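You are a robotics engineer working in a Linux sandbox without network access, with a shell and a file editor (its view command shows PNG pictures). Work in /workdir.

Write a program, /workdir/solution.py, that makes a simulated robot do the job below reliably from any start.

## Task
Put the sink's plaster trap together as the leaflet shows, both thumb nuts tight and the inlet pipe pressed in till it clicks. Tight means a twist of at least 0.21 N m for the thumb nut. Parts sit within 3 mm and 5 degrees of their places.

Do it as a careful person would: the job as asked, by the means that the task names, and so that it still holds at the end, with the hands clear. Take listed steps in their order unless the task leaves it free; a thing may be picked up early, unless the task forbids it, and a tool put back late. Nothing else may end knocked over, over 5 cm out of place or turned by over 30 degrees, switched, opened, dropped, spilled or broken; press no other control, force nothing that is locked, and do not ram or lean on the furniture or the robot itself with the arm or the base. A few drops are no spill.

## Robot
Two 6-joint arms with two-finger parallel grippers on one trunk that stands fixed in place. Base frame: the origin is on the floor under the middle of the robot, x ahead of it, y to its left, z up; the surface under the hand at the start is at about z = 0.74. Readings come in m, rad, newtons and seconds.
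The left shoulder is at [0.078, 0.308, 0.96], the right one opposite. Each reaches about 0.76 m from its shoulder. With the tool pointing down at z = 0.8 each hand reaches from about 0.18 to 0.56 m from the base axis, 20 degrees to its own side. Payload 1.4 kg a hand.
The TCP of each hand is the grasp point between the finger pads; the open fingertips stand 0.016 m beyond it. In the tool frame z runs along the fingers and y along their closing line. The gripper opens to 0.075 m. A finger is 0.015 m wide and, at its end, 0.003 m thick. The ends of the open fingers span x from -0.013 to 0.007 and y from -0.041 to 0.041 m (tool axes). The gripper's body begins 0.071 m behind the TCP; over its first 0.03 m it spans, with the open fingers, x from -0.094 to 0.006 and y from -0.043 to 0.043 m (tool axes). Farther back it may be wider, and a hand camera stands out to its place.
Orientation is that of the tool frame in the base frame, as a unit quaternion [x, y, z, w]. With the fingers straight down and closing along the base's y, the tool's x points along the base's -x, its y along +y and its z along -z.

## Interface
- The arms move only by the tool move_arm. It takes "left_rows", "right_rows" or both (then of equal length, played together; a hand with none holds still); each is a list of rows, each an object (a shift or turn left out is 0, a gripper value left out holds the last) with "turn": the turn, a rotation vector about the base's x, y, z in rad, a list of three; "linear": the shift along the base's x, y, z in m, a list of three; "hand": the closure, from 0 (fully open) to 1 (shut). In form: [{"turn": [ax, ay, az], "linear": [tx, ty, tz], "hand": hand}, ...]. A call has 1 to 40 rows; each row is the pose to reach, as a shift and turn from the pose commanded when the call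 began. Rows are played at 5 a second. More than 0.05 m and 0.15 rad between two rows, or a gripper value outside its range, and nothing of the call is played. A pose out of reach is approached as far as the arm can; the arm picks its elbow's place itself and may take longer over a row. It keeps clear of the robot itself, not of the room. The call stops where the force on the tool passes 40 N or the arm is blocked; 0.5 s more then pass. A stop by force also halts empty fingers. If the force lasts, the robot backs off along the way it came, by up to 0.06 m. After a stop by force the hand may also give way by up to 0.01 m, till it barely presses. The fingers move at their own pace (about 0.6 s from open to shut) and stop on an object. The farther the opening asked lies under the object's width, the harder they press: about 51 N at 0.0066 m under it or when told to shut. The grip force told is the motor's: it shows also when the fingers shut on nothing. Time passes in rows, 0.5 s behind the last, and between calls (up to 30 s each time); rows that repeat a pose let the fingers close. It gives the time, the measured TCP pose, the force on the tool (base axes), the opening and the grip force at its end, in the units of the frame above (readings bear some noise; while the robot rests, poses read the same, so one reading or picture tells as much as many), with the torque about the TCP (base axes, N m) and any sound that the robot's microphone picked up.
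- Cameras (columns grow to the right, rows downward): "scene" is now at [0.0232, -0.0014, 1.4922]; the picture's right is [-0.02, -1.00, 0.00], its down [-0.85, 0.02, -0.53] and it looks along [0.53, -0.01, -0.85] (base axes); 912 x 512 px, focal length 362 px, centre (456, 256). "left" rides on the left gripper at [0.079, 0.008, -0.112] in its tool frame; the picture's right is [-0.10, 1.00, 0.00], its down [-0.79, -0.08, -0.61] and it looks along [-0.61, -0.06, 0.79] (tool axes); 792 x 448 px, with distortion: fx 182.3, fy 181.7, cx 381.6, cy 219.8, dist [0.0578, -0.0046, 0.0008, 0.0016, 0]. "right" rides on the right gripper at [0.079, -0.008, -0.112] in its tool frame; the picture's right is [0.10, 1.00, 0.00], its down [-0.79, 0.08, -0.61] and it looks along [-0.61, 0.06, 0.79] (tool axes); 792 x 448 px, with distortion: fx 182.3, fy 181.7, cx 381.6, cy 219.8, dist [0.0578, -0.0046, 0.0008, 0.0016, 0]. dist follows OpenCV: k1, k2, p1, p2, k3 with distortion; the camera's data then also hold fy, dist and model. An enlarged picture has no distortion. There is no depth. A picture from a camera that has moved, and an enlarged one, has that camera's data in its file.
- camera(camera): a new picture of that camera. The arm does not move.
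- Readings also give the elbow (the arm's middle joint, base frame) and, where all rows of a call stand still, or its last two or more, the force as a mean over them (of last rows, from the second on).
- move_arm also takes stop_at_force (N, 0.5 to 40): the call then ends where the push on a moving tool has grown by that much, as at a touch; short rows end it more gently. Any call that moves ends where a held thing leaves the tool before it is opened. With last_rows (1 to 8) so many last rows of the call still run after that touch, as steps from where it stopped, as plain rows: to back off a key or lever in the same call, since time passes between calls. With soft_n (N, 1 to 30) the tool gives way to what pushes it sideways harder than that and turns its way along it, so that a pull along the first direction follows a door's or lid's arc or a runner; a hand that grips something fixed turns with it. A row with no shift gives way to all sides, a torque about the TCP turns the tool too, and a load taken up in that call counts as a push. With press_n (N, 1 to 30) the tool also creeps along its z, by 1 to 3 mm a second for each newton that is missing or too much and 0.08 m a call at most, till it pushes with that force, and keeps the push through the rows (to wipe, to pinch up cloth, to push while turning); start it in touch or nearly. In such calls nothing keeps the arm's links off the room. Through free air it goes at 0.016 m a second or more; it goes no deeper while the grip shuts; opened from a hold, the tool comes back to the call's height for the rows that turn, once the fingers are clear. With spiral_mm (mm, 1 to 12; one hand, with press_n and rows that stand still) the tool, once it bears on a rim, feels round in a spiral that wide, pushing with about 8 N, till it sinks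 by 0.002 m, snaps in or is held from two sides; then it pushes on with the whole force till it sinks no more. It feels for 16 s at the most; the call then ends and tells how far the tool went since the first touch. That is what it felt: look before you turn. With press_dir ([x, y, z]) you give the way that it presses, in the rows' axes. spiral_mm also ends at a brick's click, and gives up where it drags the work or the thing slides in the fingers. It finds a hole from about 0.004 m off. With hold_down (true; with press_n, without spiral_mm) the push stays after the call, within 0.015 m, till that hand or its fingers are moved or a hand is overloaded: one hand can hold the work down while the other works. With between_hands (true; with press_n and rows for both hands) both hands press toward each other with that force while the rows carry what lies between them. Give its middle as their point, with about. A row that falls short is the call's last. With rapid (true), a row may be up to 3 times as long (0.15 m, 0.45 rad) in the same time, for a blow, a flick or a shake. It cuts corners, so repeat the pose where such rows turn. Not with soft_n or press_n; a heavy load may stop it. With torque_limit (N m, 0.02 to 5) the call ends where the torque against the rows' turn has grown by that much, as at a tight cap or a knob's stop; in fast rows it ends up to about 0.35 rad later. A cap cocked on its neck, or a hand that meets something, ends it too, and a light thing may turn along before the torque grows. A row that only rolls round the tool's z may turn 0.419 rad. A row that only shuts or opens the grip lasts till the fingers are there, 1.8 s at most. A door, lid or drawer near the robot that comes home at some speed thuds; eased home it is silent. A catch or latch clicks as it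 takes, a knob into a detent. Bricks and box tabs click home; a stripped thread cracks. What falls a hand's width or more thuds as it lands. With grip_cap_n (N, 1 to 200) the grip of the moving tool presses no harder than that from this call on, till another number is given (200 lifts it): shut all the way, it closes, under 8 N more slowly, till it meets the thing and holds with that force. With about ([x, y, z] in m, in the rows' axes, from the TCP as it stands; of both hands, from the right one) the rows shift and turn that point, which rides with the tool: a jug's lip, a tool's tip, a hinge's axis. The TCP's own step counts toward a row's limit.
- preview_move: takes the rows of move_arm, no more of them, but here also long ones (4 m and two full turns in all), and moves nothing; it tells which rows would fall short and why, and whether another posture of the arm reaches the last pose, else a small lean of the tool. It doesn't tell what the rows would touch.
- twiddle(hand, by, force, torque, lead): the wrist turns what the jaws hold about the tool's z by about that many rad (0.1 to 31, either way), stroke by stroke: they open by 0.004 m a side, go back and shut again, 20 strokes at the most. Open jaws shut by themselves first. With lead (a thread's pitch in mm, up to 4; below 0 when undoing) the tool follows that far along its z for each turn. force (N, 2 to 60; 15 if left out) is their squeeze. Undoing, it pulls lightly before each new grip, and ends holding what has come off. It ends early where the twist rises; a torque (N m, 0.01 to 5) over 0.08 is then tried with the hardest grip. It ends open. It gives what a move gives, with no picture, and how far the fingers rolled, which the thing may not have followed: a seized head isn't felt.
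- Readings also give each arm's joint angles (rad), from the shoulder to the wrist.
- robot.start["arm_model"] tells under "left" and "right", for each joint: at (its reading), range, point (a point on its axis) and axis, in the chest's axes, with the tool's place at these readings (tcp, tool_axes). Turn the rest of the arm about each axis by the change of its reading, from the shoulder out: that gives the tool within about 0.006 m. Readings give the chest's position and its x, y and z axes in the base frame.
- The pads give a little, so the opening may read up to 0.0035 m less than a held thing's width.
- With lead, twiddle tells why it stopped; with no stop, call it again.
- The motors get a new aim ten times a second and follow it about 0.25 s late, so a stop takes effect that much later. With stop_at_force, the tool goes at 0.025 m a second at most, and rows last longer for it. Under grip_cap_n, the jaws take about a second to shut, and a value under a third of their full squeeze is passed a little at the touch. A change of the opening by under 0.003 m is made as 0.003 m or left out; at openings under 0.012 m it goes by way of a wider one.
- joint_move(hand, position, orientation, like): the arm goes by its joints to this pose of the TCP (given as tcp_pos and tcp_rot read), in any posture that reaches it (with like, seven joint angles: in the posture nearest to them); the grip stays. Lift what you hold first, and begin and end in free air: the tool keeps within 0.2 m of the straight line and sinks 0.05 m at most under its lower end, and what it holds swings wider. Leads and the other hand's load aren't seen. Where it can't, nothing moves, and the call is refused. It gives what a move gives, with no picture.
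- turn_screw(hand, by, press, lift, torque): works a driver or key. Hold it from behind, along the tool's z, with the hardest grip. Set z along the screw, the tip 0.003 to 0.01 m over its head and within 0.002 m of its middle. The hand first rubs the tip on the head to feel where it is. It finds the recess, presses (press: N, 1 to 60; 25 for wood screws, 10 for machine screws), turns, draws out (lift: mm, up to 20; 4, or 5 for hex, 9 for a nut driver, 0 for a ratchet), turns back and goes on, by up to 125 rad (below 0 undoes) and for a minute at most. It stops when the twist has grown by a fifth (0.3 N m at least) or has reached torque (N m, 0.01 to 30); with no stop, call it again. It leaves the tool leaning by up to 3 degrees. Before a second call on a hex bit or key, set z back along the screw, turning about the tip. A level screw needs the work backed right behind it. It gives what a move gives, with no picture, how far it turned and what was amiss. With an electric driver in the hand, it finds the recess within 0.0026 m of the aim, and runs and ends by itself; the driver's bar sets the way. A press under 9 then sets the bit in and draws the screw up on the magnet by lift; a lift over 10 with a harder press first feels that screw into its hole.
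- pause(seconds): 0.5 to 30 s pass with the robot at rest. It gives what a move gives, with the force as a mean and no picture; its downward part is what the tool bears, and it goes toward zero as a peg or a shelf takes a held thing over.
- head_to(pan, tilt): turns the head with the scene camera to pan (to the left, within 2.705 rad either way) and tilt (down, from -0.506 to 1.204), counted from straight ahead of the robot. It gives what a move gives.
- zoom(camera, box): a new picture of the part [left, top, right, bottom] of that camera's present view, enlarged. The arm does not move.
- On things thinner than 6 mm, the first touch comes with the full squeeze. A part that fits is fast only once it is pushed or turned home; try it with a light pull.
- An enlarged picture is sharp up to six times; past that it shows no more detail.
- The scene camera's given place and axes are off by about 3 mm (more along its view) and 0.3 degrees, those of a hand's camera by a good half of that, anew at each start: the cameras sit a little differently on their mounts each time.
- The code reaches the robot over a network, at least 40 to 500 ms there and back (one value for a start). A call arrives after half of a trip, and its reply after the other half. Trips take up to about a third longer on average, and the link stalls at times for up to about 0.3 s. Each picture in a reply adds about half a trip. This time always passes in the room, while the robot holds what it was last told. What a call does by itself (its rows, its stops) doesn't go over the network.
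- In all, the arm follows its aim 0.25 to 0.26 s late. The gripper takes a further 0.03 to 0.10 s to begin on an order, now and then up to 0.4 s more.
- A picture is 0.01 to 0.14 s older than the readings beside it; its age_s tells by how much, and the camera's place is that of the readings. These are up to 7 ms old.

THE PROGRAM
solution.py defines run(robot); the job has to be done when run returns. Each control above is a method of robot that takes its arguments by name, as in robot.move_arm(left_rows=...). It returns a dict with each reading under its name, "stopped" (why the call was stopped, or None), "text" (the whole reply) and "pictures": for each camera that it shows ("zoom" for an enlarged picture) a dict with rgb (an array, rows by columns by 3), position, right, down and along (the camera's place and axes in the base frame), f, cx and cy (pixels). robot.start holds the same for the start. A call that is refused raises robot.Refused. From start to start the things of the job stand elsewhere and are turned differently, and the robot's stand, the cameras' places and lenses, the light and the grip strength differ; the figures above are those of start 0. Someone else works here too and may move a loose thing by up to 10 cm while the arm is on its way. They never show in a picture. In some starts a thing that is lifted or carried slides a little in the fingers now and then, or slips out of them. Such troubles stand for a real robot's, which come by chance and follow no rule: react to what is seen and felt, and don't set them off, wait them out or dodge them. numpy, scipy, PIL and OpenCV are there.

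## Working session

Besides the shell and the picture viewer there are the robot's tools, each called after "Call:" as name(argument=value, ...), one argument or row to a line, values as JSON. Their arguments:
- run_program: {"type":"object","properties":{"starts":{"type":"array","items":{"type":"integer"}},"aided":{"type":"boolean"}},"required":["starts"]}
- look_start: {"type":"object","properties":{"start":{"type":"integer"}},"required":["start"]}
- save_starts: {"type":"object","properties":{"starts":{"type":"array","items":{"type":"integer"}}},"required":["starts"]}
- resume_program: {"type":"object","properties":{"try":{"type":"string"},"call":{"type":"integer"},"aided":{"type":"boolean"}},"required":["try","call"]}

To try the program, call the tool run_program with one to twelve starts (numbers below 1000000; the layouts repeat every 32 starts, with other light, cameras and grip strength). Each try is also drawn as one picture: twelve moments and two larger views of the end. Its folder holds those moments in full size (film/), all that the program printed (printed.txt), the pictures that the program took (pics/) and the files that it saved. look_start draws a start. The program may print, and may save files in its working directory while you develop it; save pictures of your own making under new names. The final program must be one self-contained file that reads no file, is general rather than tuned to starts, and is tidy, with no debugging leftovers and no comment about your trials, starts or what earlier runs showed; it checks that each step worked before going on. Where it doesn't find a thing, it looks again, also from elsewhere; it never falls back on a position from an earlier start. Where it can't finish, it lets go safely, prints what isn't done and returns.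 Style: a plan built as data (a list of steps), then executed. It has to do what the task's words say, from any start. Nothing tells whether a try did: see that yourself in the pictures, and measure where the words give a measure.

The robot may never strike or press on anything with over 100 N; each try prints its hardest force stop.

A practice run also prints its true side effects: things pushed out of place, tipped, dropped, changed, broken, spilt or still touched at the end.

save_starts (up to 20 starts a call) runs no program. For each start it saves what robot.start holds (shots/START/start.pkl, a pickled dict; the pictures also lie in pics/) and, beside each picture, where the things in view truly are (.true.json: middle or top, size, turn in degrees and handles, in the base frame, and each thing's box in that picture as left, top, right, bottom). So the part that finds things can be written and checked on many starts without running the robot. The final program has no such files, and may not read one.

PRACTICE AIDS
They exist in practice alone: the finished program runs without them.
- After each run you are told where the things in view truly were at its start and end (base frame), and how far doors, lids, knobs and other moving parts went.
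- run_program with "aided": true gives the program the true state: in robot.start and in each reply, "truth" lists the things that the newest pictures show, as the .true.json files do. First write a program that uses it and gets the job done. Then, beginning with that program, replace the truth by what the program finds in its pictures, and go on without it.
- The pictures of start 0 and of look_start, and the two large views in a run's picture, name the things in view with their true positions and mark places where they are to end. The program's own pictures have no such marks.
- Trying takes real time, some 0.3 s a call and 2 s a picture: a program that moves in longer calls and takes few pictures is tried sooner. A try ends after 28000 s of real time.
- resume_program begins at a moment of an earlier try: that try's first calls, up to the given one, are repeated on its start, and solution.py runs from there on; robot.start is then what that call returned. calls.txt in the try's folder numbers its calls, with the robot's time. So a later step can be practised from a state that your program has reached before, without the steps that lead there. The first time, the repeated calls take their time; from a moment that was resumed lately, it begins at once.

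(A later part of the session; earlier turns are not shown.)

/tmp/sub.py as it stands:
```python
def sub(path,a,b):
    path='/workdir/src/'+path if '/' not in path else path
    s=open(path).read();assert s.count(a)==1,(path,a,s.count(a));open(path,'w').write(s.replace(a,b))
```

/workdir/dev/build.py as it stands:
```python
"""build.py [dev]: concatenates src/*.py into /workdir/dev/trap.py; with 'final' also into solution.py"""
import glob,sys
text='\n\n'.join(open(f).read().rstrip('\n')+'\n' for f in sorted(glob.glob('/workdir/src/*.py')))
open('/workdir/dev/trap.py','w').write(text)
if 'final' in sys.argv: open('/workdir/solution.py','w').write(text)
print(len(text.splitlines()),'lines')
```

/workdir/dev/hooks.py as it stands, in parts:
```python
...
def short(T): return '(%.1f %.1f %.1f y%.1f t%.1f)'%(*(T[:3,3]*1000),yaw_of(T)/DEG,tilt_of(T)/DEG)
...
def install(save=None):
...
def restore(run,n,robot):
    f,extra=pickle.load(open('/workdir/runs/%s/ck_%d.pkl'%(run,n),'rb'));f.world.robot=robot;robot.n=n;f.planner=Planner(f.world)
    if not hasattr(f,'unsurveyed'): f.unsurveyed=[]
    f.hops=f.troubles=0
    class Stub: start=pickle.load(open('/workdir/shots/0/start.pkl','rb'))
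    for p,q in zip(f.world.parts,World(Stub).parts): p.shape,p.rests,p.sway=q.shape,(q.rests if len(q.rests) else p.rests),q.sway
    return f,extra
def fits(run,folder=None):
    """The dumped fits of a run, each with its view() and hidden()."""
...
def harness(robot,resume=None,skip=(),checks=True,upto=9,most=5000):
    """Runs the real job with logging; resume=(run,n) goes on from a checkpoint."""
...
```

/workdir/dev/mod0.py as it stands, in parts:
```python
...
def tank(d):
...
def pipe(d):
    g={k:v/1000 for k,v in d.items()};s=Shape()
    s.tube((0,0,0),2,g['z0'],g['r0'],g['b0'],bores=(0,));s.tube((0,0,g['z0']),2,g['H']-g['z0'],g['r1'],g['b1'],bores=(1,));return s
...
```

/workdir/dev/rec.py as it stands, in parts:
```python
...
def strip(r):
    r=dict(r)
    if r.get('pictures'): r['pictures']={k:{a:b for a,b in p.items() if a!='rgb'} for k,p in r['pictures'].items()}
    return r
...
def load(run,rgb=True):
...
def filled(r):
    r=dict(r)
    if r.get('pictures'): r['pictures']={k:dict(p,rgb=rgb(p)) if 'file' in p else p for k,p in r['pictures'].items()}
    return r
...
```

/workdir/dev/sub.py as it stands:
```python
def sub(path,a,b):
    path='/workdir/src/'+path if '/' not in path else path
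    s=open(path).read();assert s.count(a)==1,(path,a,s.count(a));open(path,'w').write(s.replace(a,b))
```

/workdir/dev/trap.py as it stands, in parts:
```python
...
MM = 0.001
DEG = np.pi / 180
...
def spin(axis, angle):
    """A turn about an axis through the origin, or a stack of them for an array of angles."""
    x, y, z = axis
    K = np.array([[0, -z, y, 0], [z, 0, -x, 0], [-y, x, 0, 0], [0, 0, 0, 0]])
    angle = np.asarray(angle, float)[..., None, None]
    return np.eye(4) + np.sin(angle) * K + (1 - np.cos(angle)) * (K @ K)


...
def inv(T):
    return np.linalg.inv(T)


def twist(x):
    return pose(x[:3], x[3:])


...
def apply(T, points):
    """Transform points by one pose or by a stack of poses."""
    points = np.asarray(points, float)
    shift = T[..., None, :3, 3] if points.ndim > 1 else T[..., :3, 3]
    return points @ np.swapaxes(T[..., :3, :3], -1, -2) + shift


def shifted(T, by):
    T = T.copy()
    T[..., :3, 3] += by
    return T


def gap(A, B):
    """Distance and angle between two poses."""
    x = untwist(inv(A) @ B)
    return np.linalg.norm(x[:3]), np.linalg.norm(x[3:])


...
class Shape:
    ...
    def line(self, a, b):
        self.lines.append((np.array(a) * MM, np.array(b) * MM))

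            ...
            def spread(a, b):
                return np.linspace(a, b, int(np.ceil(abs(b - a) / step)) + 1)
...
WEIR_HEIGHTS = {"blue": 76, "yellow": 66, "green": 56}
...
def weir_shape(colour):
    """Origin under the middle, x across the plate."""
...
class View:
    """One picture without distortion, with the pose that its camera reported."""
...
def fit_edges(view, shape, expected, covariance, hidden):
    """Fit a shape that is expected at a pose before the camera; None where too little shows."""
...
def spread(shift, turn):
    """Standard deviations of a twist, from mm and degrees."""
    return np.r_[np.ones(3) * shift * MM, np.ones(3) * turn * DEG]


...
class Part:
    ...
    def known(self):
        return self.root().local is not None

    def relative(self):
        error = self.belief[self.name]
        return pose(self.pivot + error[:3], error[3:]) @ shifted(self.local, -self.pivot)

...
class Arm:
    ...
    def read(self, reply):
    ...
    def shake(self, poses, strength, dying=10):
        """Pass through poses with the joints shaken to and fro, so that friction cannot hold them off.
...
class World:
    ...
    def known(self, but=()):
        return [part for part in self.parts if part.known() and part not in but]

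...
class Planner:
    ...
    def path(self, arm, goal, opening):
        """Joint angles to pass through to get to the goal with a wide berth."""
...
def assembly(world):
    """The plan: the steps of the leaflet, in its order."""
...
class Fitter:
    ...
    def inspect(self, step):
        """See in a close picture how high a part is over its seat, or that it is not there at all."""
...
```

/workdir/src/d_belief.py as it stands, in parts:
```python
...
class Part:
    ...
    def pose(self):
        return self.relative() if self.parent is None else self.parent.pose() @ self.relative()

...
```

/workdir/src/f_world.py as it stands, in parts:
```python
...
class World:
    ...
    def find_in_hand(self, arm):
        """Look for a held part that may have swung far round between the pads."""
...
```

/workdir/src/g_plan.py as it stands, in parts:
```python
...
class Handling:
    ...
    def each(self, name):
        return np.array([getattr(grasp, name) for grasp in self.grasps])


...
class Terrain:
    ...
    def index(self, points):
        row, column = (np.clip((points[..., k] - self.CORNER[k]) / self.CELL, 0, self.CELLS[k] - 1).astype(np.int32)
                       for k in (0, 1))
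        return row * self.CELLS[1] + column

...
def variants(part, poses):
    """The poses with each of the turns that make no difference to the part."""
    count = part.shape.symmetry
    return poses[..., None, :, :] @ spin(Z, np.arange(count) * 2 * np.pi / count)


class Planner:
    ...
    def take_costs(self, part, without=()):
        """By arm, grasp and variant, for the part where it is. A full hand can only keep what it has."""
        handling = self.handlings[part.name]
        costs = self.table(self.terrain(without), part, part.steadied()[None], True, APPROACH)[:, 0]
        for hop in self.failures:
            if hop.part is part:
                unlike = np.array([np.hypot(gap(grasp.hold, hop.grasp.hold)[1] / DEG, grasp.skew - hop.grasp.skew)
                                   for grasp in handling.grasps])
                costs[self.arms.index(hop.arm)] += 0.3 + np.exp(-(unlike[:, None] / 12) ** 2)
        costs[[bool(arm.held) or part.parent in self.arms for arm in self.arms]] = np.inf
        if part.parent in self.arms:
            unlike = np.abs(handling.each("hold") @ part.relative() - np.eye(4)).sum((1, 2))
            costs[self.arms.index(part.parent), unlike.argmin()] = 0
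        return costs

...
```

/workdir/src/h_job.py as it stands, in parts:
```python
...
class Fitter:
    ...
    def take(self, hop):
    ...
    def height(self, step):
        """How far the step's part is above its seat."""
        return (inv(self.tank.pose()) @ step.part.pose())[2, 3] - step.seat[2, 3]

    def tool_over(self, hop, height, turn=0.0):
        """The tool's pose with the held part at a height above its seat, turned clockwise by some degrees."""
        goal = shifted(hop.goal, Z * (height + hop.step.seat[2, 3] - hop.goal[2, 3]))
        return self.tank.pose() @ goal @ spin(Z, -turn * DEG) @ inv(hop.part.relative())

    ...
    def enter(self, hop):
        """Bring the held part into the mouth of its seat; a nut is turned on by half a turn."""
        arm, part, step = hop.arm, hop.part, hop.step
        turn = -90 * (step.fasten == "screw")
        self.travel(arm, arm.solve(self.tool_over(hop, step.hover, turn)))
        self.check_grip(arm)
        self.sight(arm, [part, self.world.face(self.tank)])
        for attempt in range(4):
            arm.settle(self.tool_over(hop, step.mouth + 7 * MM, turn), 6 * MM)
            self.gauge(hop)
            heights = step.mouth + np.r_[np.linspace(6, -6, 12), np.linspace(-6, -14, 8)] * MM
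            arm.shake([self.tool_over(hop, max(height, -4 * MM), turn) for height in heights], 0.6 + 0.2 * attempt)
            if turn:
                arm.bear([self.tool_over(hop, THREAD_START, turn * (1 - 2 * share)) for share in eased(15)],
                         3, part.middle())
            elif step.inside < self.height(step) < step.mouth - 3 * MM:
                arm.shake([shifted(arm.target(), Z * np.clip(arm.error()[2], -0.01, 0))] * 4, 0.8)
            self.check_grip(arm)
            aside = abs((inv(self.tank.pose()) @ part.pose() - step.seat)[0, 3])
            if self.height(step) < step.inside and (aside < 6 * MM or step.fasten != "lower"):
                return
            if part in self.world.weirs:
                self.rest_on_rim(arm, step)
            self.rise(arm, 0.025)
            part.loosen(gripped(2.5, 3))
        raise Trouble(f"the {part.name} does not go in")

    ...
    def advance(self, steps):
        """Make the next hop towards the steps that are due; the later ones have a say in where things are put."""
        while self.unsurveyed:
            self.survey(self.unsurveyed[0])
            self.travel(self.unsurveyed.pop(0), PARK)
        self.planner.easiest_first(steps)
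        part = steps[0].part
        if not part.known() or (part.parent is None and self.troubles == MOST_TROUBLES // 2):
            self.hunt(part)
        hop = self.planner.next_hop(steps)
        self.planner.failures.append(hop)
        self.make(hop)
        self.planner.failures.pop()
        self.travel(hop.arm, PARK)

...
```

View /tmp/m.png

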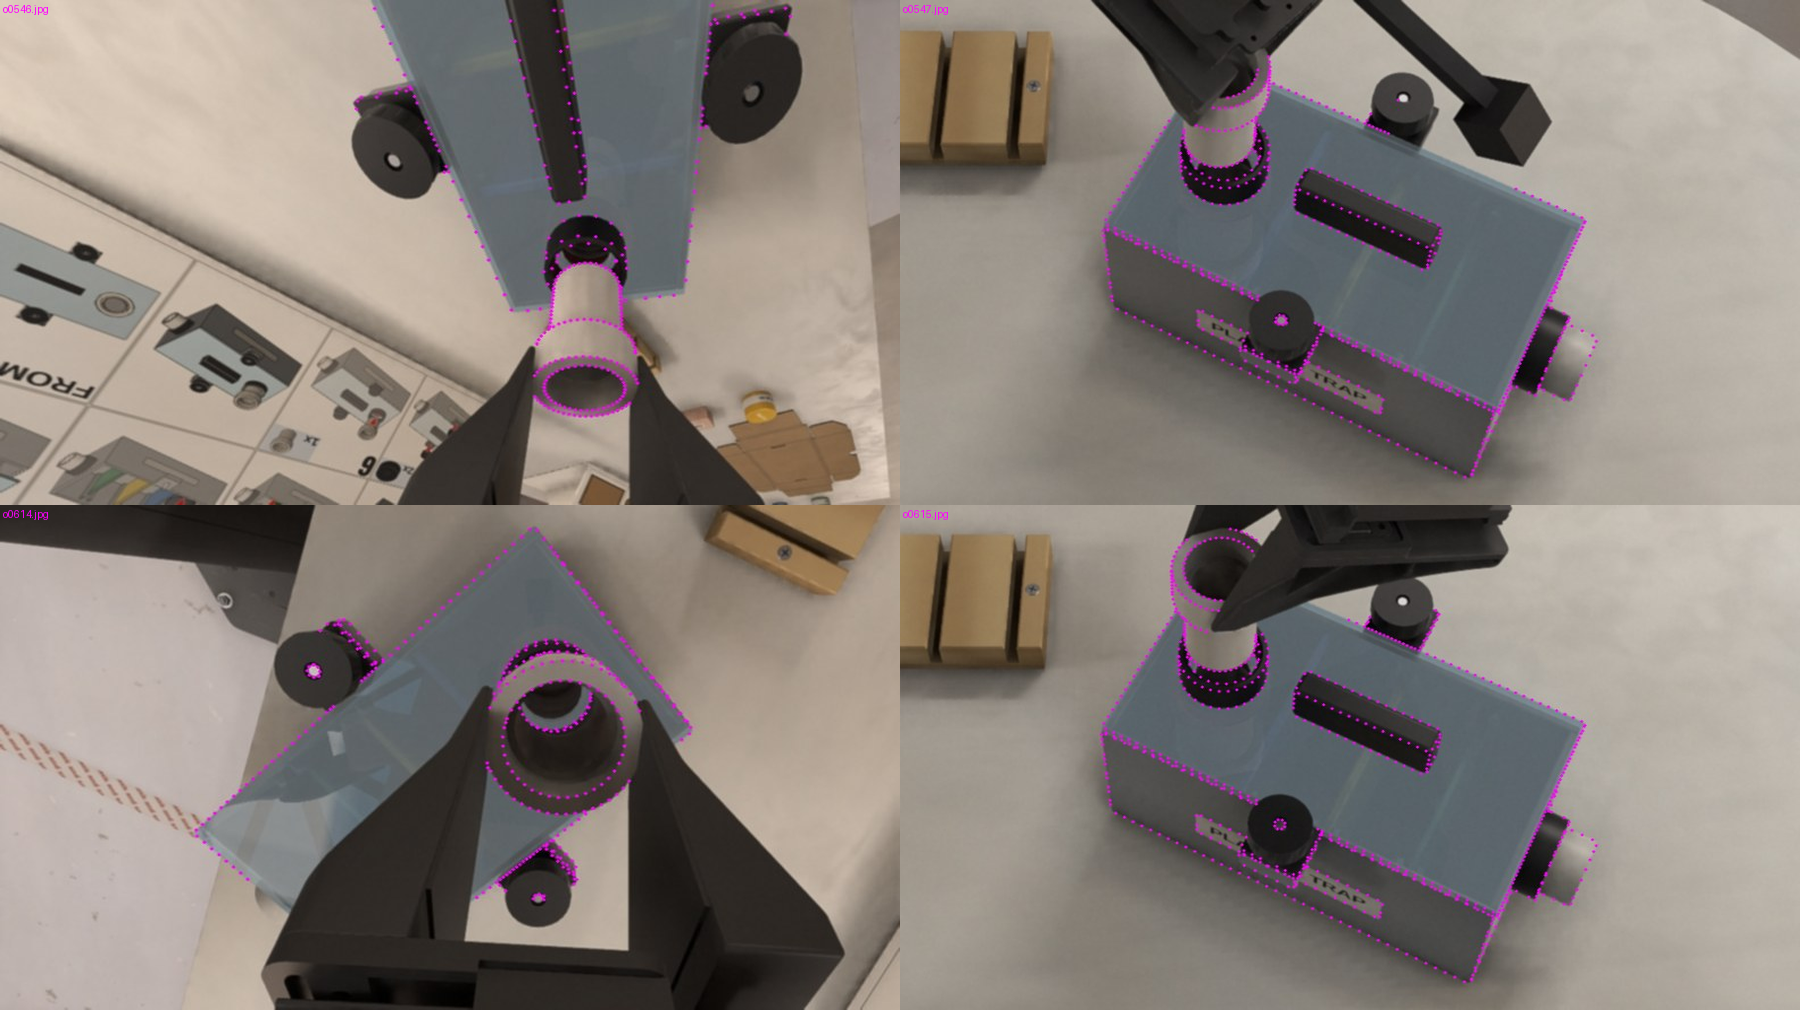

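```bash
cd /workdir; cat > dev/tries.py <<'EOF'
"""tries.py runs: gauges per ENTER, by part"""
import sys,glob,re,collections
D=collections.defaultdict(list)
for p in [p for a in sys.argv[1:] for p in sorted(glob.glob('/workdir/runs/'+a+'*/log.txt'))]:
    part=None;n=None
    for l in open(p):
        s=l.strip()
        m=re.match(r'HOP \w+ (.*?)( skew \d+)? take',s)
        if m: part=m.group(1).split()[-1]+('*' if m.group(2) else '')
        if s=='ENTER': n=set()
        elif n is not None:
            m=re.match(r'\. #(\d+) scene',s)
            if m: n.add(m.group(1))
            if re.fullmatch('[A-Z_]+',s) or s.startswith('TROUBLE'): D[part].append(str(len(n))+'!'*s.startswith('TROUBLE'));n=None
for k,v in D.items(): print(k,dict(sorted(collections.Counter(v).items())))
EOF
python3 dev/tries.py 043; python3 dev/tries.py 03 04
```

```text
weir {'1': 30, '2': 3}
basket {'1': 12}
lid {'1': 9, '2': 2, '4!': 7}
nut {'1': 21}
pipe {'1': 7, '2': 2, '4!': 2}
weir* {'1': 3}
weir* {'0!': 2, '1': 73, '2': 13, '3': 2, '4': 2, '4!': 9}
weir {'1': 112, '2': 13, '4!': 1}
basket {'1': 41, '2': 2, '4': 1}
lid {'0!': 8, '1': 30, '2': 3, '4': 1, '4!': 7}
nut {'1': 67}
pipe {'1': 26, '2': 4, '4!': 2}
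```

```bash
cd /workdir/dev; python3 - <<'EOF'
from sub import sub
sub('g_plan.py','''                unlike = np.array([np.hypot(gap(grasp.hold, hop.grasp.hold)[1] / DEG, grasp.skew - hop.grasp.skew)
                                   for grasp in handling.grasps])
                costs[self.arms.index(hop.arm)] += 0.3 + np.exp(-(unlike[:, None] / 12) ** 2)
''','''                takes = variants(part, np.eye(4)) @ handling.each("take")[:, None]
                alike = np.exp(4 * (np.einsum("gvij,ij->gv", takes[..., :3, :3], hop.grasp.take[:3, :3]) - 3))
                costs[self.arms.index(hop.arm)] += 0.3 + 0.5 * alike + 0.7 * alike.max(1, keepdims=True) ** 5
''')
sub('g_plan.py','''        """By arm, grasp and variant, for the part where it is. A full hand can only keep what it has."""''',
'''        """By arm, grasp and variant, for the part where it is. Grasps like those that have failed cost more,
        and a full hand can only keep what it has."""''')
sub('h_job.py','''        self.planner.failures.pop()
''','''        self.planner.failures = [other for other in self.planner.failures if other.part is not hop.part]
''')
sub('h_job.py','''    def tool_over(self, hop, height, turn=0.0):
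        """The tool's pose with the held part at a height above its seat, turned clockwise by some degrees."""
        goal = shifted(hop.goal, Z * (height + hop.step.seat[2, 3] - hop.goal[2, 3]))
''','''    def tool_over(self, hop, height, turn=0.0, aside=0.0):
        """The tool's pose with the held part at a height above its seat, turned clockwise by some degrees."""
        goal = shifted(hop.goal, Z * (height + hop.step.seat[2, 3] - hop.goal[2, 3]) + aside)
''')
sub('h_job.py','''            arm.shake([self.tool_over(hop, max(height, -4 * MM), turn) for height in heights], 0.6 + 0.2 * attempt)
''','''            aside = apply(spin(Z, attempt * 120 * DEG), X * 1.2 * MM) * (attempt > 0)
            arm.shake([self.tool_over(hop, max(height, -4 * MM), turn, aside) for height in heights],
                      0.6 + 0.2 * attempt)
''')
sub('h_job.py','''            aside = abs((inv(self.tank.pose()) @ part.pose() - step.seat)[0, 3])
            if self.height(step) < step.inside and (aside < 6 * MM or step.fasten != "lower"):''','''            astray = abs((inv(self.tank.pose()) @ part.pose() - step.seat)[0, 3]) > 6 * MM
            if self.height(step) < step.inside and not (astray and step.fasten == "lower"):''')
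EOF
python3 build.py; for r in 16 22 26; do python3 lg.py 043_start$r | grep -B14 -E '^Trying' | grep -vE '^ ?anchor' | cut -c1-170 | tail -42; done
```

```text
2244 lines
. #14 scene leaflet: sup 0.48 shown 0.96 d [-3. -5.7 -1.7] r 1.2
. #15 scene leaflet: sup 0.29 shown 0.97 d [1.6 -4.5 -1.8] r 1.0
. #16 scene leaflet: sup 0.32 shown 0.96 d [-1.5 -1.8 -2.2] r 0.8
ck 21  anchor #23 l at [570.2 116.6 893.2] err [-0.1 2.1 -0.5] behind [0.3 0.8 -0.5 -0.6 -0.6 -0.4] lead [0.1 0. 0. -0.3 -0.3 -0.1]
. #24 left tank: sup 0.55 shown 0.97 d [3. -6.3 18.3] r 3.5
. #29 right tank: sup 0.53 shown 0.98 d [5.7 11.2 17.8] r 4.5
HOP left lid take(421.2 -19.6 765.1 y-85.6 t15.0) spare 75 -> spot (410.0 140.0 740.0 y-90.0 t0.0) spare 159
TROUBLE go the left arm was held up on its way
Trying again: the left arm was held up on its way.
ck 45  HOP left lid take(415.3 -2.2 765.0 y-86.6 t0.0) spare 47 -> spot (410.0 245.0 740.0 y-120.0 t0.0) spare 138
TROUBLE lift the lid is not in the fingers
Trying again: the lid is not in the fingers.
--
. #562 right lid: sup 0.48 shown 0.55 d [7.3 2.5 -1.7] r 8.3
-12:0.45 -6:0.54 anchor #578 r at [207.3 -460.9 1039.5] err [3.4 -0.8 2.7] behind [-0.5 -1. 0.9 -0. -0.6 -0.3] lead [0.1 -0. 0.1 0.3 -0.3 -0.1]
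ck 578  Done: tighten the second nut.
HOP right pipe take(366.0 -223.9 770.2 y-50.7 t26.9) spare 123 -> spot (360.0 -245.0 740.0 y60.0 t0.0) spare 35
ck 593  HOP right pipe take(355.1 -241.4 798.8 y15.0 t20.0) spare 42 -> seat (521.0 -67.0 829.5 y19.7 t0.1) spare 46
. #597 right pipe: sup 0.03 shown 1.00 d [4.6 -0.3 1.6] r 0.5
. #597 right pipe: sup 0.09 shown 1.00 d [11. -1.8 0.4] r 0.7
. #597 right pipe: sup 0.09 shown 1.00 d [18. -17.6 -2.4] r 0.4
. #597 right pipe: sup 0.11 shown 0.99 d [-2.5 -25. 16.1] r 2.3
TROUBLE take the pipe is not where it was
Trying again: the pipe is not where it was.
. #15 scene leaflet: sup 0.33 shown 0.91 d [-2.1 0.3 -2.1] r 1.0
. #16 scene leaflet: sup 0.31 shown 1.00 d [5.6 7.5 3. ] r 2.7
ck 21  anchor #23 l at [565.7 10.5 892.8] err [-0.7 2.6 -0.8] behind [0.3 0.9 -0.7 -0.8 -0.6 -0.3] lead [0.1 0.1 -0.1 -0.4 -0.2 0. ]
. #24 left tank: sup 0.50 shown 1.00 d [-5.4 -5.7 0.3] r 1.5
HOP left lid take(441.7 -86.5 764.8 y-89.7 t30.0) spare 47 -> spot (410.0 175.0 740.0 y-90.0 t0.0) spare 167
TROUBLE lift the lid is not in the fingers
Trying again: the lid is not in the fingers.
go #173 r at [412.2 -95.9 889.8] err [0. 0.3 -0.8] F [1.9 1.1 1.9] w 25.1 in tank (0.6 64.6 131.8 y-135.0 t0.2)
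slide #175 r at [412.3 -95.4 868.2] err [0.6 -0.8 -0.6] F [1.7 0.9 0.9] w 25.1 in tank (0.4 64.7 110.2 y-134.9 t0.1)
shake #178 r at [411.8 -95.7 851.7] err [0.3 -1.1 3.5] F [-0.6 -0.2 -0.4] w 25.1 in tank (0.7 64.6 93.8 y-135.1 t0.1)
bear #179 r at [410.8 -89.8 851.3] err [0.9 -1.8 -1.3] F [2.9 2.4 3.4] w 25.1 in tank (0.9 65.3 93.4 y45.4 t0.5)
-30:0.08 24:0.08 81:0.06 -31:0.09 24:0.09 81:0.10 -30:0.06 24:0.09 81:0.06 -30:0.04 24:0.07 81:0.04 -30:0.08 24:0.05 82:0.01 -59:0.10 -31:0.15 -3:0.07 24:0.08 52:0.09 81:
ck 338  . #339 scene lid: sup 0.27 shown 0.93 d [5.2 -0.4 0.1] r 1.6
. #340 scene lid: sup 0.10 shown 0.92 d [2.8 -0.5 -0.6] r 0.3
. #340 scene lid: sup 0.53 shown 0.93 d [7.2 0.2 0.2] r 2.8
Done: tighten the second nut.
HOP right first nut take(326.1 -187.8 759.5 y-90.0 t0.0) spare 84 -> seat (319.6 -28.6 828.8 y48.6 t0.1) spare 95
TROUBLE take the first nut is not where it was
Trying again: the first nut is not where it was.
```

```bash
cd /workdir/dev; python3 lg.py 043_start16 32 55 -v | grep -vE 'known|anchor|scene' | cut -c1-170;  python3 lg.py 043_start22 31 40 -v | grep -vE 'known|anchor|scene' | cut -c1-170; python3 lg.py 043_start26 341 346 -v | grep -vE 'known|anchor|scene' | cut -c1-170; python3 lg.py 043_start16 545 578 -v | grep -vE 'known|anchor' | cut -c1-150
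```

```text
== 043_start16
go #32 r at [203.1 -461.9 1042.5] err [-0.3 0.7 1.5] F [2.7 -1.3 1.5] w 40.0
HOP left lid take(421.2 -19.6 765.1 y-85.6 t15.0) q[42. 53. 76. 39. 79. -43.] spare 75 -> spot (410.0 140.0 740.0 y-90.0 t0.0) q[24. 35. 108. 29. 76. -65.] spare 159
 TAKE
 go #33 l at [421.5 -20.1 809.7] err [0.2 -0.4 -0.4] F [4.3 -2.9 2. ] w 37.0
 . #34 left lid: sup 0.62 shown 0.87 d [-2.7 -2.2 0.7] r 0.3
 slide #35 l at [420.4 -18.9 783.8] err [-0.7 1. -1.5] F [-4.5 4.7 1.6] w 37.0
 . #36 left lid: sup 0.61 shown 0.88 d [-0.5 -0.6 0. ] r 0.1
 slide #37 l at [419.9 -20.2 764.9] err [-1.2 -0.3 -0.4] F [0.8 -0.1 1.8] w 37.0
 grip #38 l at [420.4 -20.8 764.5] err [-0.7 -0.9 -0.7] F [0. 0.7 2. ] w 13.6
 LIFT
 . #40 left lid: sup 0.60 shown 0.87 d [-0.1 0.2 0.4] r 0.2
 SET_DOWN
 TROUBLE go the left arm was held up on its way
Trying again: the left arm was held up on its way.
WITHDRAW
 grip #42 l at [424.8 51. 813.8] err [-0.2 0.1 0. ] F [-2.1 1.2 -0.1] w 12.0
 go #44 l at [204.6 460.9 1041.9] err [2.1 0.2 2.2] F [1.9 1.2 2. ] w 12.0
CHECKPOINT 45
STOCK
AT #47 04:45:25 cpu 34
HOP left lid take(415.3 -2.2 765.0 y-86.6 t0.0) q[44. 60. 63. 56. 89. -42.] spare 47 -> spot (410.0 245.0 740.0 y-120.0 t0.0) q[15. 30. 119. 29. 89. -105.] spare 138
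 TAKE
 go #48 l at [416.1 -1.9 810.6] err [0.8 0.3 0.6] F [-5.7 6.5 0.8] w 37.0
 . #49 left lid: sup 0.64 shown 0.92 d [-0.3 -1.2 1. ] r 0.2
 slide #50 l at [415. -2.2 785.8] err [-0.2 0.2 0.6] F [0. -0.1 1.4] w 37.0
 . #51 left lid: sup 0.65 shown 0.92 d [0.2 -0.1 0.2] r 0.1
 slide #52 l at [415.2 -2.9 766. ] err [-0. -0.5 0.9] F [0.3 0.4 0.5] w 37.0
 grip #53 l at [414.8 -2.5 765.2] err [-0.5 -0. -0. ] F [-0.3 0.8 2.2] w 13.6
 LIFT
 TROUBLE lift the lid is not in the fingers
Trying again: the lid is not in the fingers.
WITHDRAW
 grip #55 l at [414.5 -1.6 809.7] err [0.2 0.4 -0.9] F [-0.7 0. -0.5] w 12.0
== 043_start22
 . #31 right tank: sup 0.59 shown 1.00 d [-0.6 -3.6 0.3] r 1.1
offsets [1.1 -0.1 -0.2 -0.4 1.6 1.6] base [0.1 -4.1 -3. -0. -0. 0.1]
go #32 r at [191.3 -467.7 1039.9] err [1. -0.6 2.7] F [1. 0.3 -1.2] w 40.0
HOP left lid take(441.7 -86.5 764.8 y-89.7 t30.0) q[41. 61. 63. 34. 68. -44.] spare 47 -> spot (410.0 175.0 740.0 y-90.0 t0.0) q[12. 34. 113. 25. 60. -76.] spare 167
 TAKE
 go #33 l at [441.1 -86.5 808.4] err [-0.6 0.1 -1.3] F [2.3 -0.5 0.7] w 37.1
 . #34 left lid: sup 0.53 shown 0.80 d [-0.5 0.2 1.7] r 0.4
 slide #35 l at [440.6 -86.3 784.1] err [-1. 0.3 -0.9] F [0.6 -0.6 1.5] w 37.1
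 . #36 left lid: sup 0.52 shown 0.81 d [-0.4 -0.6 0.2] r 0.2
 slide #37 l at [442.6 -86.3 764.3] err [1. 0.3 -0.7] F [3.5 -3.4 0.6] w 37.1
 grip #38 l at [440.8 -86.8 763.2] err [-0.8 -0.1 -1.8] F [-1. 0.8 3. ] w 13.5
 LIFT
 TROUBLE lift the lid is not in the fingers
Trying again: the lid is not in the fingers.
WITHDRAW
 grip #40 l at [440.8 -86.6 808.8] err [0. -0.1 0. ] F [-2. 1. 0.3] w 12.1
== 043_start26
 go #341 r at [325.4 -186.8 803.2] err [-0.7 1. -1.3] F [3.4 -0.7 1. ] w 49.9
 . #342 right first nut: sup 0.68 shown 0.25 d [-3.1 -2.1 -0.7] r 0.5
 slide #343 r at [322.2 -188.1 776.4] err [-3.2 0.1 -2.8] F [-2.4 -1. 1.5] w 49.9
 shake #344 r at [327.3 -187.5 778.6] err [1.3 0.4 -0.8] F [-0.1 -1.2 0.1] w 49.9
 . #345 right first nut: none
 TROUBLE take the first nut is not where it was
Trying again: the first nut is not where it was.
WITHDRAW
 grip #346 r at [327.1 -188. 778.7] err [1.1 -0.1 -0.7] F [-2. -0.4 0.5] w 62.0
== 043_start16
 bear #545 r at [482.7 -150.6 847.5] err [-0.3 -0.5 -5. ] F [0. -0.6 8.7] w 25.1
 > -58:0.07
 bear #546 r at [482.4 -151.1 847.5] err [0.5 -1.3 -5.1] F [-1.7 0. 9.2] w 25.1
 > -31:0.10
 bear #547 r at [481.6 -151.2 847.6] err [0.3 -2.2 -5.1] F [-5.2 -1.3 7. ] w 25.1
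 > -3:0.09
 bear #548 r at [482.3 -150.4 848.3] err [1.1 -2.4 -4.4] F [7. 2.3 7.9] w 25.1
 > 25:0.04
 bear #549 r at [482.4 -149.8 848. ] err [0.9 -2.7 -4.7] F [5.7 1.5 7.7] w 25.1
 > 53:0.07
 bear #550 r at [483. -149.3 847.7] err [0.6 -2.9 -5. ] F [3.5 1.9 6.7] w 25.1
 > 81:0.17
 bear #551 r at [482.1 -148.7 848.8] err [-0.9 0.7 1.1] F [-3.3 -1. -0.4] w 25.1
 grip #552 r at [481.9 -148.9 847.1] err [-1.1 0.5 -0.6] F [-4.3 -0.5 0.5] w 43.9
 STROKE
 bear #553 r at [484. -149.7 852.7] err [0.1 0.4 -0. ] F [4.7 2.1 0.5] w 43.9
 . #554 right lid: sup 0.45 shown 0.35 d [0.3 0.1 0.1] r 0.5
 . #554 right lid: sup 0.45 shown 0.35 d [0.3 0.1 0.2] r 0.5
 . #554 right second nut: sup 0.73 shown 1.00 d [0.1 -0.2 -0. ] r 0.2
 slide #555 r at [483.8 -150.3 852.4] err [-0.3 0.2 -0. ] F [2.7 1.5 0.6] w 43.9
 grip #556 r at [484. -150.2 852.5] err [-0.1 0.2 0.2] F [2.9 1.7 0. ] w 25.1
 bear #557 r at [483.8 -150.1 849.8] err [-0.4 0.3 -2.6] F [4.9 0.7 9. ] w 25.1
 bear #558 r at [482.9 -150.3 848.8] err [-0.3 0.1 -3.5] F [-4.2 -0.7 9.1] w 25.1
 > -60:0.35
 bear #559 r at [483.7 -150.2 851.1] err [0.7 0.1 2.2] F [4.8 3.9 4.9] w 25.1
 grip #560 r at [481.7 -152.5 846.8] err [-1.2 -2.2 -2. ] F [0.6 0.5 0.7] w 44.2
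 STROKE
 bear #561 r at [480.8 -152.2 850.9] err [-1. -2.4 -1.5] F [-6.8 -1.6 -1.3] w 44.2
 . #562 right lid: sup 0.48 shown 0.55 d [7.3 2.5 -1.7] r 8.2
 . #562 right lid: sup 0.48 shown 0.55 d [7.3 2.5 -1.7] r 8.3
 . #562 right second nut: sup 0.72 shown 1.00 d [0.2 0.6 0.2] r 0.5
 slide #563 r at [480.5 -151.8 852.4] err [-1.4 -2.2 -0.7] F [-5.6 -1.6 -0.2] w 44.2
 grip #564 r at [480.9 -150.8 852.1] err [-0.8 -1. -0.7] F [3.1 1.7 0.8] w 25.3
 bear #565 r at [481.4 -151. 846.2] err [-0.5 -1.4 -6.9] F [-2. -0.2 22.1] w 25.3
 bear #566 r at [480.9 -151.4 845.6] err [-0.8 -1.9 -7.4] F [-4.1 -1.1 20. ] w 25.3
 > -12:0.45
 bear #567 r at [480.3 -150.7 850.5] err [-0.6 0.8 5.1] F [1. 1.3 3.8] w 25.3
 grip #568 r at [479.1 -150.1 845.1] err [-1.7 1.4 -0.3] F [-0.4 0. 1.1] w 44.4
 STROKE
 bear #569 r at [478.9 -151.8 849. ] err [-2.8 -2.4 -4.1] F [1.2 1.1 -1.5] w 44.4
 . #570 right lid: sup 0.53 shown 0.55 d [0.1 -1. 0.2] r 0.3
 . #570 right second nut: sup 0.74 shown 1.00 d [0.2 0.4 -0.7] r 0.4
 slide #571 r at [481.1 -151.1 852.8] err [-1.2 -1.5 -0.2] F [-1.4 0.1 -0.2] w 44.4
 grip #572 r at [480.7 -150.8 852.6] err [-1.6 -1.2 -0.4] F [-4.4 -1.6 -0.3] w 25.8
 bear #573 r at [482. -151. 846.7] err [-0.3 -1.4 -6.4] F [-1.9 0.8 21. ] w 25.8
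 bear #574 r at [481.7 -151.2 846.2] err [-0.5 -1.8 -6.8] F [-3.2 -0.4 22.1] w 25.8
 > -6:0.54
 bear #575 r at [480.8 -150.6 851.4] err [-0.8 0.7 5.3] F [1.2 0.4 4.1] w 25.8
 grip #576 r at [479.7 -150.6 847.5] err [-1.9 0.7 1.4] F [-3. -1.3 1.4] w 43.7
go #578 r at [207.3 -460.9 1039.5] err [3.4 -0.8 2.7] F [2.1 0.5 0.1] w 43.7
WITHDRAW
CHECKPOINT 578
STOCK
```

```bash
cd /workdir/dev; python3 - <<'EOF'
from sub import sub
sub('e_arm.py','arm was held up on its way','arm has stopped short of its aim')
EOF
python3 build.py final; python3 -m pyflakes ../solution.py 2>&1 | head; head -30 ../solution.py; python3 - <<'EOF'
import os,sys
sys.path.insert(0,'/workdir/dev')
from trap import *
import hooks,rec
class R: pass
# offline check of the new inspection on the weir that stood on its short edge, and on a good one
for run,ck,n,name in (('043_start27',152,155,'green weir'),('043_start27',121,123,'blue weir')):
    f,steps=hooks.restore(run,ck,R());w=f.world
    for p in w.parts: p.missed_at=[]
    L=rec.load('/workdir/runs/'+run)
    w.picture=lambda *a,**k:View('scene',rec.filled(L[n][2])['pictures']['zoom'])
    step=[s for s in assembly(w) if s.part.name==name][0]
    f.inspect(step);print(name,step.done,step.part.known() and hooks.short(step.part.relative()))
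f,steps=hooks.restore('043_start27',46,R());w=f.world
arm=w.arms['left'];arm.read(L[43][2])
w.picture=lambda *a,**k:View('left',rec.filled(L[44][2])['pictures']['zoom'])
b=w.pipe.relative();hooks.install();w.picture=lambda *a,**k:View('left',rec.filled(L[44][2])['pictures']['zoom']);w.find_in_hand(arm);print(gap(b,w.pipe.relative())[1]/DEG)
EOF
```

```text
2244 lines
python3.13: No module named pyflakes
"""Assemble the plaster trap: weirs, strainer basket, lid, thumb nuts and inlet pipe.

Parts are found and measured by fitting their edges to the pictures. Every carry is planned
against a height map of the table, and every fit is aimed by looking at the held part and
its seat in the same pictures. Lengths are in metres unless a name or a docstring says mm.
"""
import re
from contextlib import suppress
from dataclasses import dataclass, field, replace
from functools import cache
from itertools import product

import cv2
import numpy as np
from scipy import ndimage
from scipy.spatial import distance
from scipy.spatial.transform import Rotation

MM = 0.001
DEG = np.pi / 180
TABLE = 0.74
X, Y, Z = np.eye(3)


class Trouble(Exception):
    """A step could not be carried out as planned."""


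# ---------------------------------------------------------------- rigid motions

green weir False False
blue weir True (-28.0 0.0 4.0 y0.0 t0.0)
. #0 left pipe: sup 0.17 shown 0.43 d [-13.9  -7.5   1.9] r 16.5
. #0 left pipe: sup 0.13 shown 0.65 d [2.1 5.9 3.1] r 15.7
. #0 left pipe: sup 0.21 shown 0.51 d [-4.9  1.8 18.4] r 18.7
. #0 left pipe: sup 0.22 shown 0.86 d [ 16.6   5.2 -14.5] r 20.6
. #0 left pipe: sup 0.22 shown 0.86 d [ 11.2   3.4 -10.7] r 9.6
. #0 left pipe: sup 0.21 shown 0.94 d [-1.  -5.6 -7.2] r 17.1
. #0 left pipe: sup 0.22 shown 0.94 d [ 1.  -1.4 -3.1] r 1.8
. #0 left pipe: sup 0.20 shown 0.93 d [-3.4 -4.  -0.3] r 2.2
. #0 left pipe: sup 0.25 shown 0.93 d [ 5.1 -0.1 -3.7] r 3.8
. #0 left pipe: sup 0.58 shown 0.87 d [ 5.1 -1.4 -9.7] r 2.9
. #0 left pipe: sup 0.58 shown 0.87 d [ 9.3  2.3 -6.7] r 12.1
. #0 left pipe: sup 0.57 shown 0.86 d [14.4  6.1 -5.2] r 27.1
. #0 left pipe: sup 0.16 shown 0.62 d [-11.4  -5.2   3.4] r 23.3
. #0 left pipe: sup 0.58 shown 0.87 d [ 9.3  2.3 -6.7] r 12.1
47.88707750603329
```

Call:
run_program(
  starts=[20,21],
)

```text
start 20: the program ran to its end; ended at 1398 s after 588 calls; force stops 0; side effects: none; picture: runs/044_start20/film.png
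truly, at the start (base frame, m): trap tank middle [0.578, 0.085, 0.792], turned -90.0 degrees; tall blue weir middle [0.5, 0.3, 0.784], turned -90.0 degrees; middle yellow weir middle [0.5, 0.26, 0.779], turned -90.0 degrees; low green weir middle [0.5, 0.34, 0.774], turned -90.0 degrees; strainer basket middle [0.606, -0.085, 0.778], turned -146.0 degrees; trap lid middle [0.356, 0.12, 0.753], turned -94.0 degrees; thumb nut middle [0.327, -0.031, 0.748], turned 165.0 degrees; thumb nut middle [0.423, -0.031, 0.748], turned 38.0 degrees; inlet pipe middle [0.509, -0.101, 0.759], turned -28.0 degrees; yellow pot middle [0.4, 0.502, 0.754], turned -78.0 degrees
truly, at the end (base frame, m): trap tank middle [0.389, 0.091, 0.792], turned -96.0 degrees; tall blue weir middle [0.393, 0.132, 0.782], turned -96.0 degrees; middle yellow weir middle [0.389, 0.091, 0.777], turned -95.0 degrees; low green weir middle [0.385, 0.05, 0.772], turned -96.0 degrees; strainer basket middle [0.395, 0.167, 0.782], turned 145.0 degrees; trap lid middle [0.389, 0.104, 0.837], turned -96.0 degrees; thumb nut middle [0.326, 0.11, 0.837], turned -80.0 degrees; thumb nut middle [0.454, 0.098, 0.837], turned 126.0 degrees; inlet pipe middle [0.395, 0.165, 0.858], turned 24.0 degrees; yellow pot middle [0.4, 0.502, 0.754], turned -78.0 degrees; brown mailer right front ear middle [0.338, 0.649, 0.741], turned to -0.0 degrees (shut 90.0, open 0.0); brown mailer right inner wall middle [0.411, 0.584, 0.741], turned to 0.0 degrees (shut 90.0, open 0.0); brown mailer right wall top middle [0.411, 0.612, 0.741], turned to 0.0 degrees (shut 90.0, open 0.0); brown mailer right outer wall middle [0.411, 0.641, 0.741], turned to -0.0 degrees (shut 90.0, open 0.0); plaster tablet middle [0.485, 0.498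, 0.75], turned -4.0 degrees; brown mailer front wall middle [0.337, 0.77, 0.741], turned to 0.0 degrees (shut 90.0, open 0.0)
truly, parts that move: brown mailer right front ear turns from 90 (shut) to 0 (open) degrees: -0 at the start, -0 to -0 on the way, -0 at the end; brown mailer right inner wall turns from 90 (shut) to 0 (open) degrees: 0 at the start, 0 to 0 on the way, 0 at the end; brown mailer right wall top turns from 90 (shut) to 0 (open) degrees: 0 at the start, 0 to 0 on the way, 0 at the end; brown mailer right outer wall turns from 90 (shut) to 0 (open) degrees: -0 at the start, -0 to -0 on the way, -0 at the end; brown mailer front wall turns from 90 (shut) to 0 (open) degrees: 0 at the start, 0 to 0 on the way, 0 at the end; brown mailer right back ear turns from 90 (shut) to 0 (open) degrees: 0 at the start, 0 to 0 on the way, 0 at the end; brown mailer right lid wing turns from 90 (shut) to 0 (open) degrees: 0 at the start, 0 to 0 on the way, 0 at the end
Done: slide the green weir into its slots.
Done: slide the blue weir into its slots.
Done: slide the yellow weir into its slots.
Trying again: the basket is not where it was.
Done: stand the basket in its ring.
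Done: put the lid on.
Done: tighten the second nut.
Done: tighten the first nut.
Done: press the inlet pipe in.
The trap is put together.

start 21: the program ran to its end; ended at 1270 s after 584 calls; force stops 0; side effects: none; picture: runs/044_start21/film.png
truly, at the start (base frame, m): trap tank middle [0.564, -0.041, 0.792], turned -91.0 degrees; tall blue weir middle [0.5, 0.15, 0.784], turned -90.0 degrees; middle yellow weir middle [0.5, 0.11, 0.779], turned -90.0 degrees; low green weir middle [0.5, 0.19, 0.774], turned -90.0 degrees; strainer basket middle [0.412, -0.293, 0.778], turned -97.0 degrees; trap lid middle [0.372, -0.032, 0.753], turned -86.0 degrees; thumb nut middle [0.38, -0.206, 0.748], turned -38.0 degrees; thumb nut middle [0.629, -0.224, 0.748], turned 127.0 degrees; inlet pipe middle [0.508, -0.268, 0.759], turned -154.0 degrees; yellow pot middle [0.4, 0.352, 0.754], turned -78.0 degrees; brown mailer right front ear middle [0.338, 0.499, 0.741], turned to -0.0 degrees (shut 90.0, open 0.0); brown mailer right inner wall middle [0.411, 0.434, 0.741], turned to 0.0 degrees (shut 90.0, open 0.0); brown mailer right wall top middle [0.411, 0.462, 0.741], turned to 0.0 degrees (shut 90.0, open 0.0); brown mailer right outer wall middle [0.411, 0.491, 0.741], turned to -0.0 degrees (shut 90.0, open 0.0); plaster tablet middle [0.485, 0.348, 0.75], turned -4.0 degrees; brown mailer right back ear middle [0.484, 0.499, 0.741], turned to 0.0 degrees (shut 90.0, open 0.0)
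truly, at the end (base frame, m): trap tank middle [0.378, -0.076, 0.792], turned -121.0 degrees; tall blue weir middle [0.4, -0.041, 0.782], turned -121.0 degrees; middle yellow weir middle [0.379, -0.076, 0.777], turned -121.0 degrees; low green weir middle [0.357, -0.11, 0.772], turned -121.0 degrees; strainer basket middle [0.418, -0.01, 0.782], turned -53.0 degrees; trap lid middle [0.387, -0.064, 0.837], turned -121.0 degrees; thumb nut middle [0.33, -0.031, 0.837], turned 126.0 degrees; thumb nut middle [0.44, -0.097, 0.837], turned 143.0 degrees; inlet pipe middle [0.419, -0.011, 0.858], turned 44.0 degrees; brown mailer right front ear middle [0.338, 0.499, 0.741], turned to -0.0 degrees (shut 90.0, open 0.0); brown mailer front wall middle [0.336, 0.62, 0.741], turned to 0.0 degrees (shut 90.0, open 0.0); yellow pot middle [0.4, 0.352, 0.754], turned -78.0 degrees; brown mailer right wall top middle [0.411, 0.462, 0.741], turned to 0.0 degrees (shut 90.0, open 0.0); brown mailer right inner wall middle [0.411, 0.434, 0.741], turned to 0.0 degrees (shut 90.0, open 0.0); brown mailer right outer wall middle [0.411, 0.491, 0.741], turned to -0.0 degrees (shut 90.0, open 0.0); brown mailer middle [0.411, 0.62, 0.741], turned -90.0 degrees
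truly, parts that move: brown mailer right front ear turns from 90 (shut) to 0 (open) degrees: -0 at the start, -0 to -0 on the way, -0 at the end; brown mailer right inner wall turns from 90 (shut) to 0 (open) degrees: 0 at the start, 0 to 0 on the way, 0 at the end; brown mailer right wall top turns from 90 (shut) to 0 (open) degrees: 0 at the start, 0 to 0 on the way, 0 at the end; brown mailer right outer wall turns from 90 (shut) to 0 (open) degrees: -0 at the start, -0 to -0 on the way, -0 at the end; brown mailer right back ear turns from 90 (shut) to 0 (open) degrees: 0 at the start, 0 to 0 on the way, 0 at the end; brown mailer front wall turns from 90 (shut) to 0 (open) degrees: 0 at the start, 0 to 0 on the way, 0 at the end; brown mailer right lid wing turns from 90 (shut) to 0 (open) degrees: 0 at the start, 0 to 0 on the way, 0 at the end
Done: slide the green weir into its slots.
Done: slide the blue weir into its slots.
Done: slide the yellow weir into its slots.
Done: stand the basket in its ring.
Trying again: the lid is not where it was.
Done: put the lid on.
Done: tighten the first nut.
Done: tighten the second nut.
Done: press the inlet pipe in.
The trap is put together.
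```

```bash
cd /workdir/dev; cat > /tmp/corner.py <<'EOF'
import os;os.environ['OMP_NUM_THREADS']='1'
import sys,re,glob;sys.path.insert(0,'/workdir/dev')
from trap import *
import hooks
def shape(colour,extra):
    s=weir_shape(colour);h=WEIR_HEIGHTS[colour]
    for y,z,_ in product((-47,47),(0,h),range(extra)): s.line((-2.5,y,z),(2.5,y,z))
    return s
def go(path):
    run=path.split('/')[-1];want=[];sect=None;skew=False
    for l in open(path+'/log.txt'):
        s=l.strip()
        if s.startswith('HOP'): skew='skew' in s
        if re.fullmatch('[A-Z_]+',s): sect=s
        m=re.match(r'\. #(\d+) (left|right) (\w+ weir): sup (\S+)',s)
        if m and sect=='ENTER' and float(m.group(4))>.4: want.append((int(m.group(1)),m.group(3),skew))
    F=hooks.fits(run);out=[];rng=np.random.default_rng(1)
    for n,name,skew in list(dict.fromkeys(want))[:8]:
        d=[d for d in F if d['n']==n and d['part']==name][-1];v=d['view']();row=[]
        h=WEIR_HEIGHTS[name.split()[0]]*MM;P=np.array([0,-.04*skew,h-.008])
        # which side is the grip on
        cands=[np.array([0,s*.04*skew,h-.008]) for s in(-1,1)];P=min(cands,key=lambda p:np.linalg.norm(apply(d['C'],p)-(0,.02,.14)))
        A=np.zeros((3,6));A[0,1]=A[1,2]=3*MM;A[2,3]=4*DEG;A[2,:3]=np.cross(P,X)*4*DEG
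        cov=A.T@A+np.diag(spread(.5,.3)**2);es=rng.normal(size=(4,3))@A*.7
        foot=np.array([[0,-.047,0],[0,.047,0]])
        for extra in (0,3,7):
            s=shape(name.split()[0],extra);R=[]
            for e in es:
                f=fit_edges(v,s,d['C']@twist(e),cov,d['hidden'])
                if f: R.append(apply(inv(d['C'])@f.C,foot)[:,1].mean()/MM)
            row+=[np.std(R),abs(np.mean(R))]
        out.append([skew,np.std([apply(twist(e),foot)[:,1].mean()/MM for e in es])]+row)
    return out
if __name__=='__main__':
    from multiprocessing import Pool
    R=np.array(sum(Pool(2).map(go,[p for a in sys.argv[1:] for p in sorted(glob.glob('/workdir/runs/'+a+'*'))]),[]),float)
    for k in (0,1):
        r=R[R[:,0]==k,1:];print(k,len(r),'in | sd,bias x3');print(np.median(r,0).round(2),np.percentile(r,85,0).round(2))
EOF
python3 /tmp/corner.py 042 043_start27 043_start16 043_start17 043_start18
```

```text
0 19 in | sd,bias x3
[1.8 1.1 0.7 0.7 0.7 0.5 0.7] [3.6 2.  2.  1.9 1.6 1.9 2.1]
1 42 in | sd,bias x3
[2.  0.7 1.4 1.2 1.9 1.2 1.7] [4.4 2.1 3.3 2.7 3.7 2.6 3.9]
```

```bash
cd /workdir/dev; cp ../solution.py final_0630.py; cat head.py - > ../solution.py <<'EOF'
def run(robot): hooks.harness(robot, most=420, upto=1)
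EOF
cat ../solution.py; cat tugs.sh
```

```text
import os;os.environ['OMP_NUM_THREADS']='1'
import sys; sys.path.insert(0,'/workdir/dev')
from trap import *
import rec,hooks,time,traceback
def run(robot): hooks.harness(robot, most=420, upto=1)
#!/bin/bash
for r in /workdir/runs/$1*; do echo "== ${r##*/}"; awk '/^HOP.*weir/{sub(/ -> .*/,""); gsub(/ +/," "); sub(/ q\[.*\]/,""); sub(/ weir/,""); printf "\n%s", substr($0,5)} /^Trying/{printf " !%s", substr($0,19,34)} /^Done/{printf " OK"} /WORK_LOOSE/{w=1;printf " tugs:"} w&&/bear/{match($0,/#[0-9]+/); n=substr($0,RSTART,RLENGTH); match($0,/ at \[[^]]*\]/); split(substr($0,RSTART+5,RLENGTH-6),e," "); match($0,/ w [0-9.-]+/); printf " %s(%.0f %.0f)%s%s", n,e[1],e[3],substr($0,RSTART+3,RLENGTH-3), ($0~/STOP/?"S":"")} w&&!/bear|WORK_LOOSE/{w=0}' $r/log.txt | grep . | cut -c1-260; done
```

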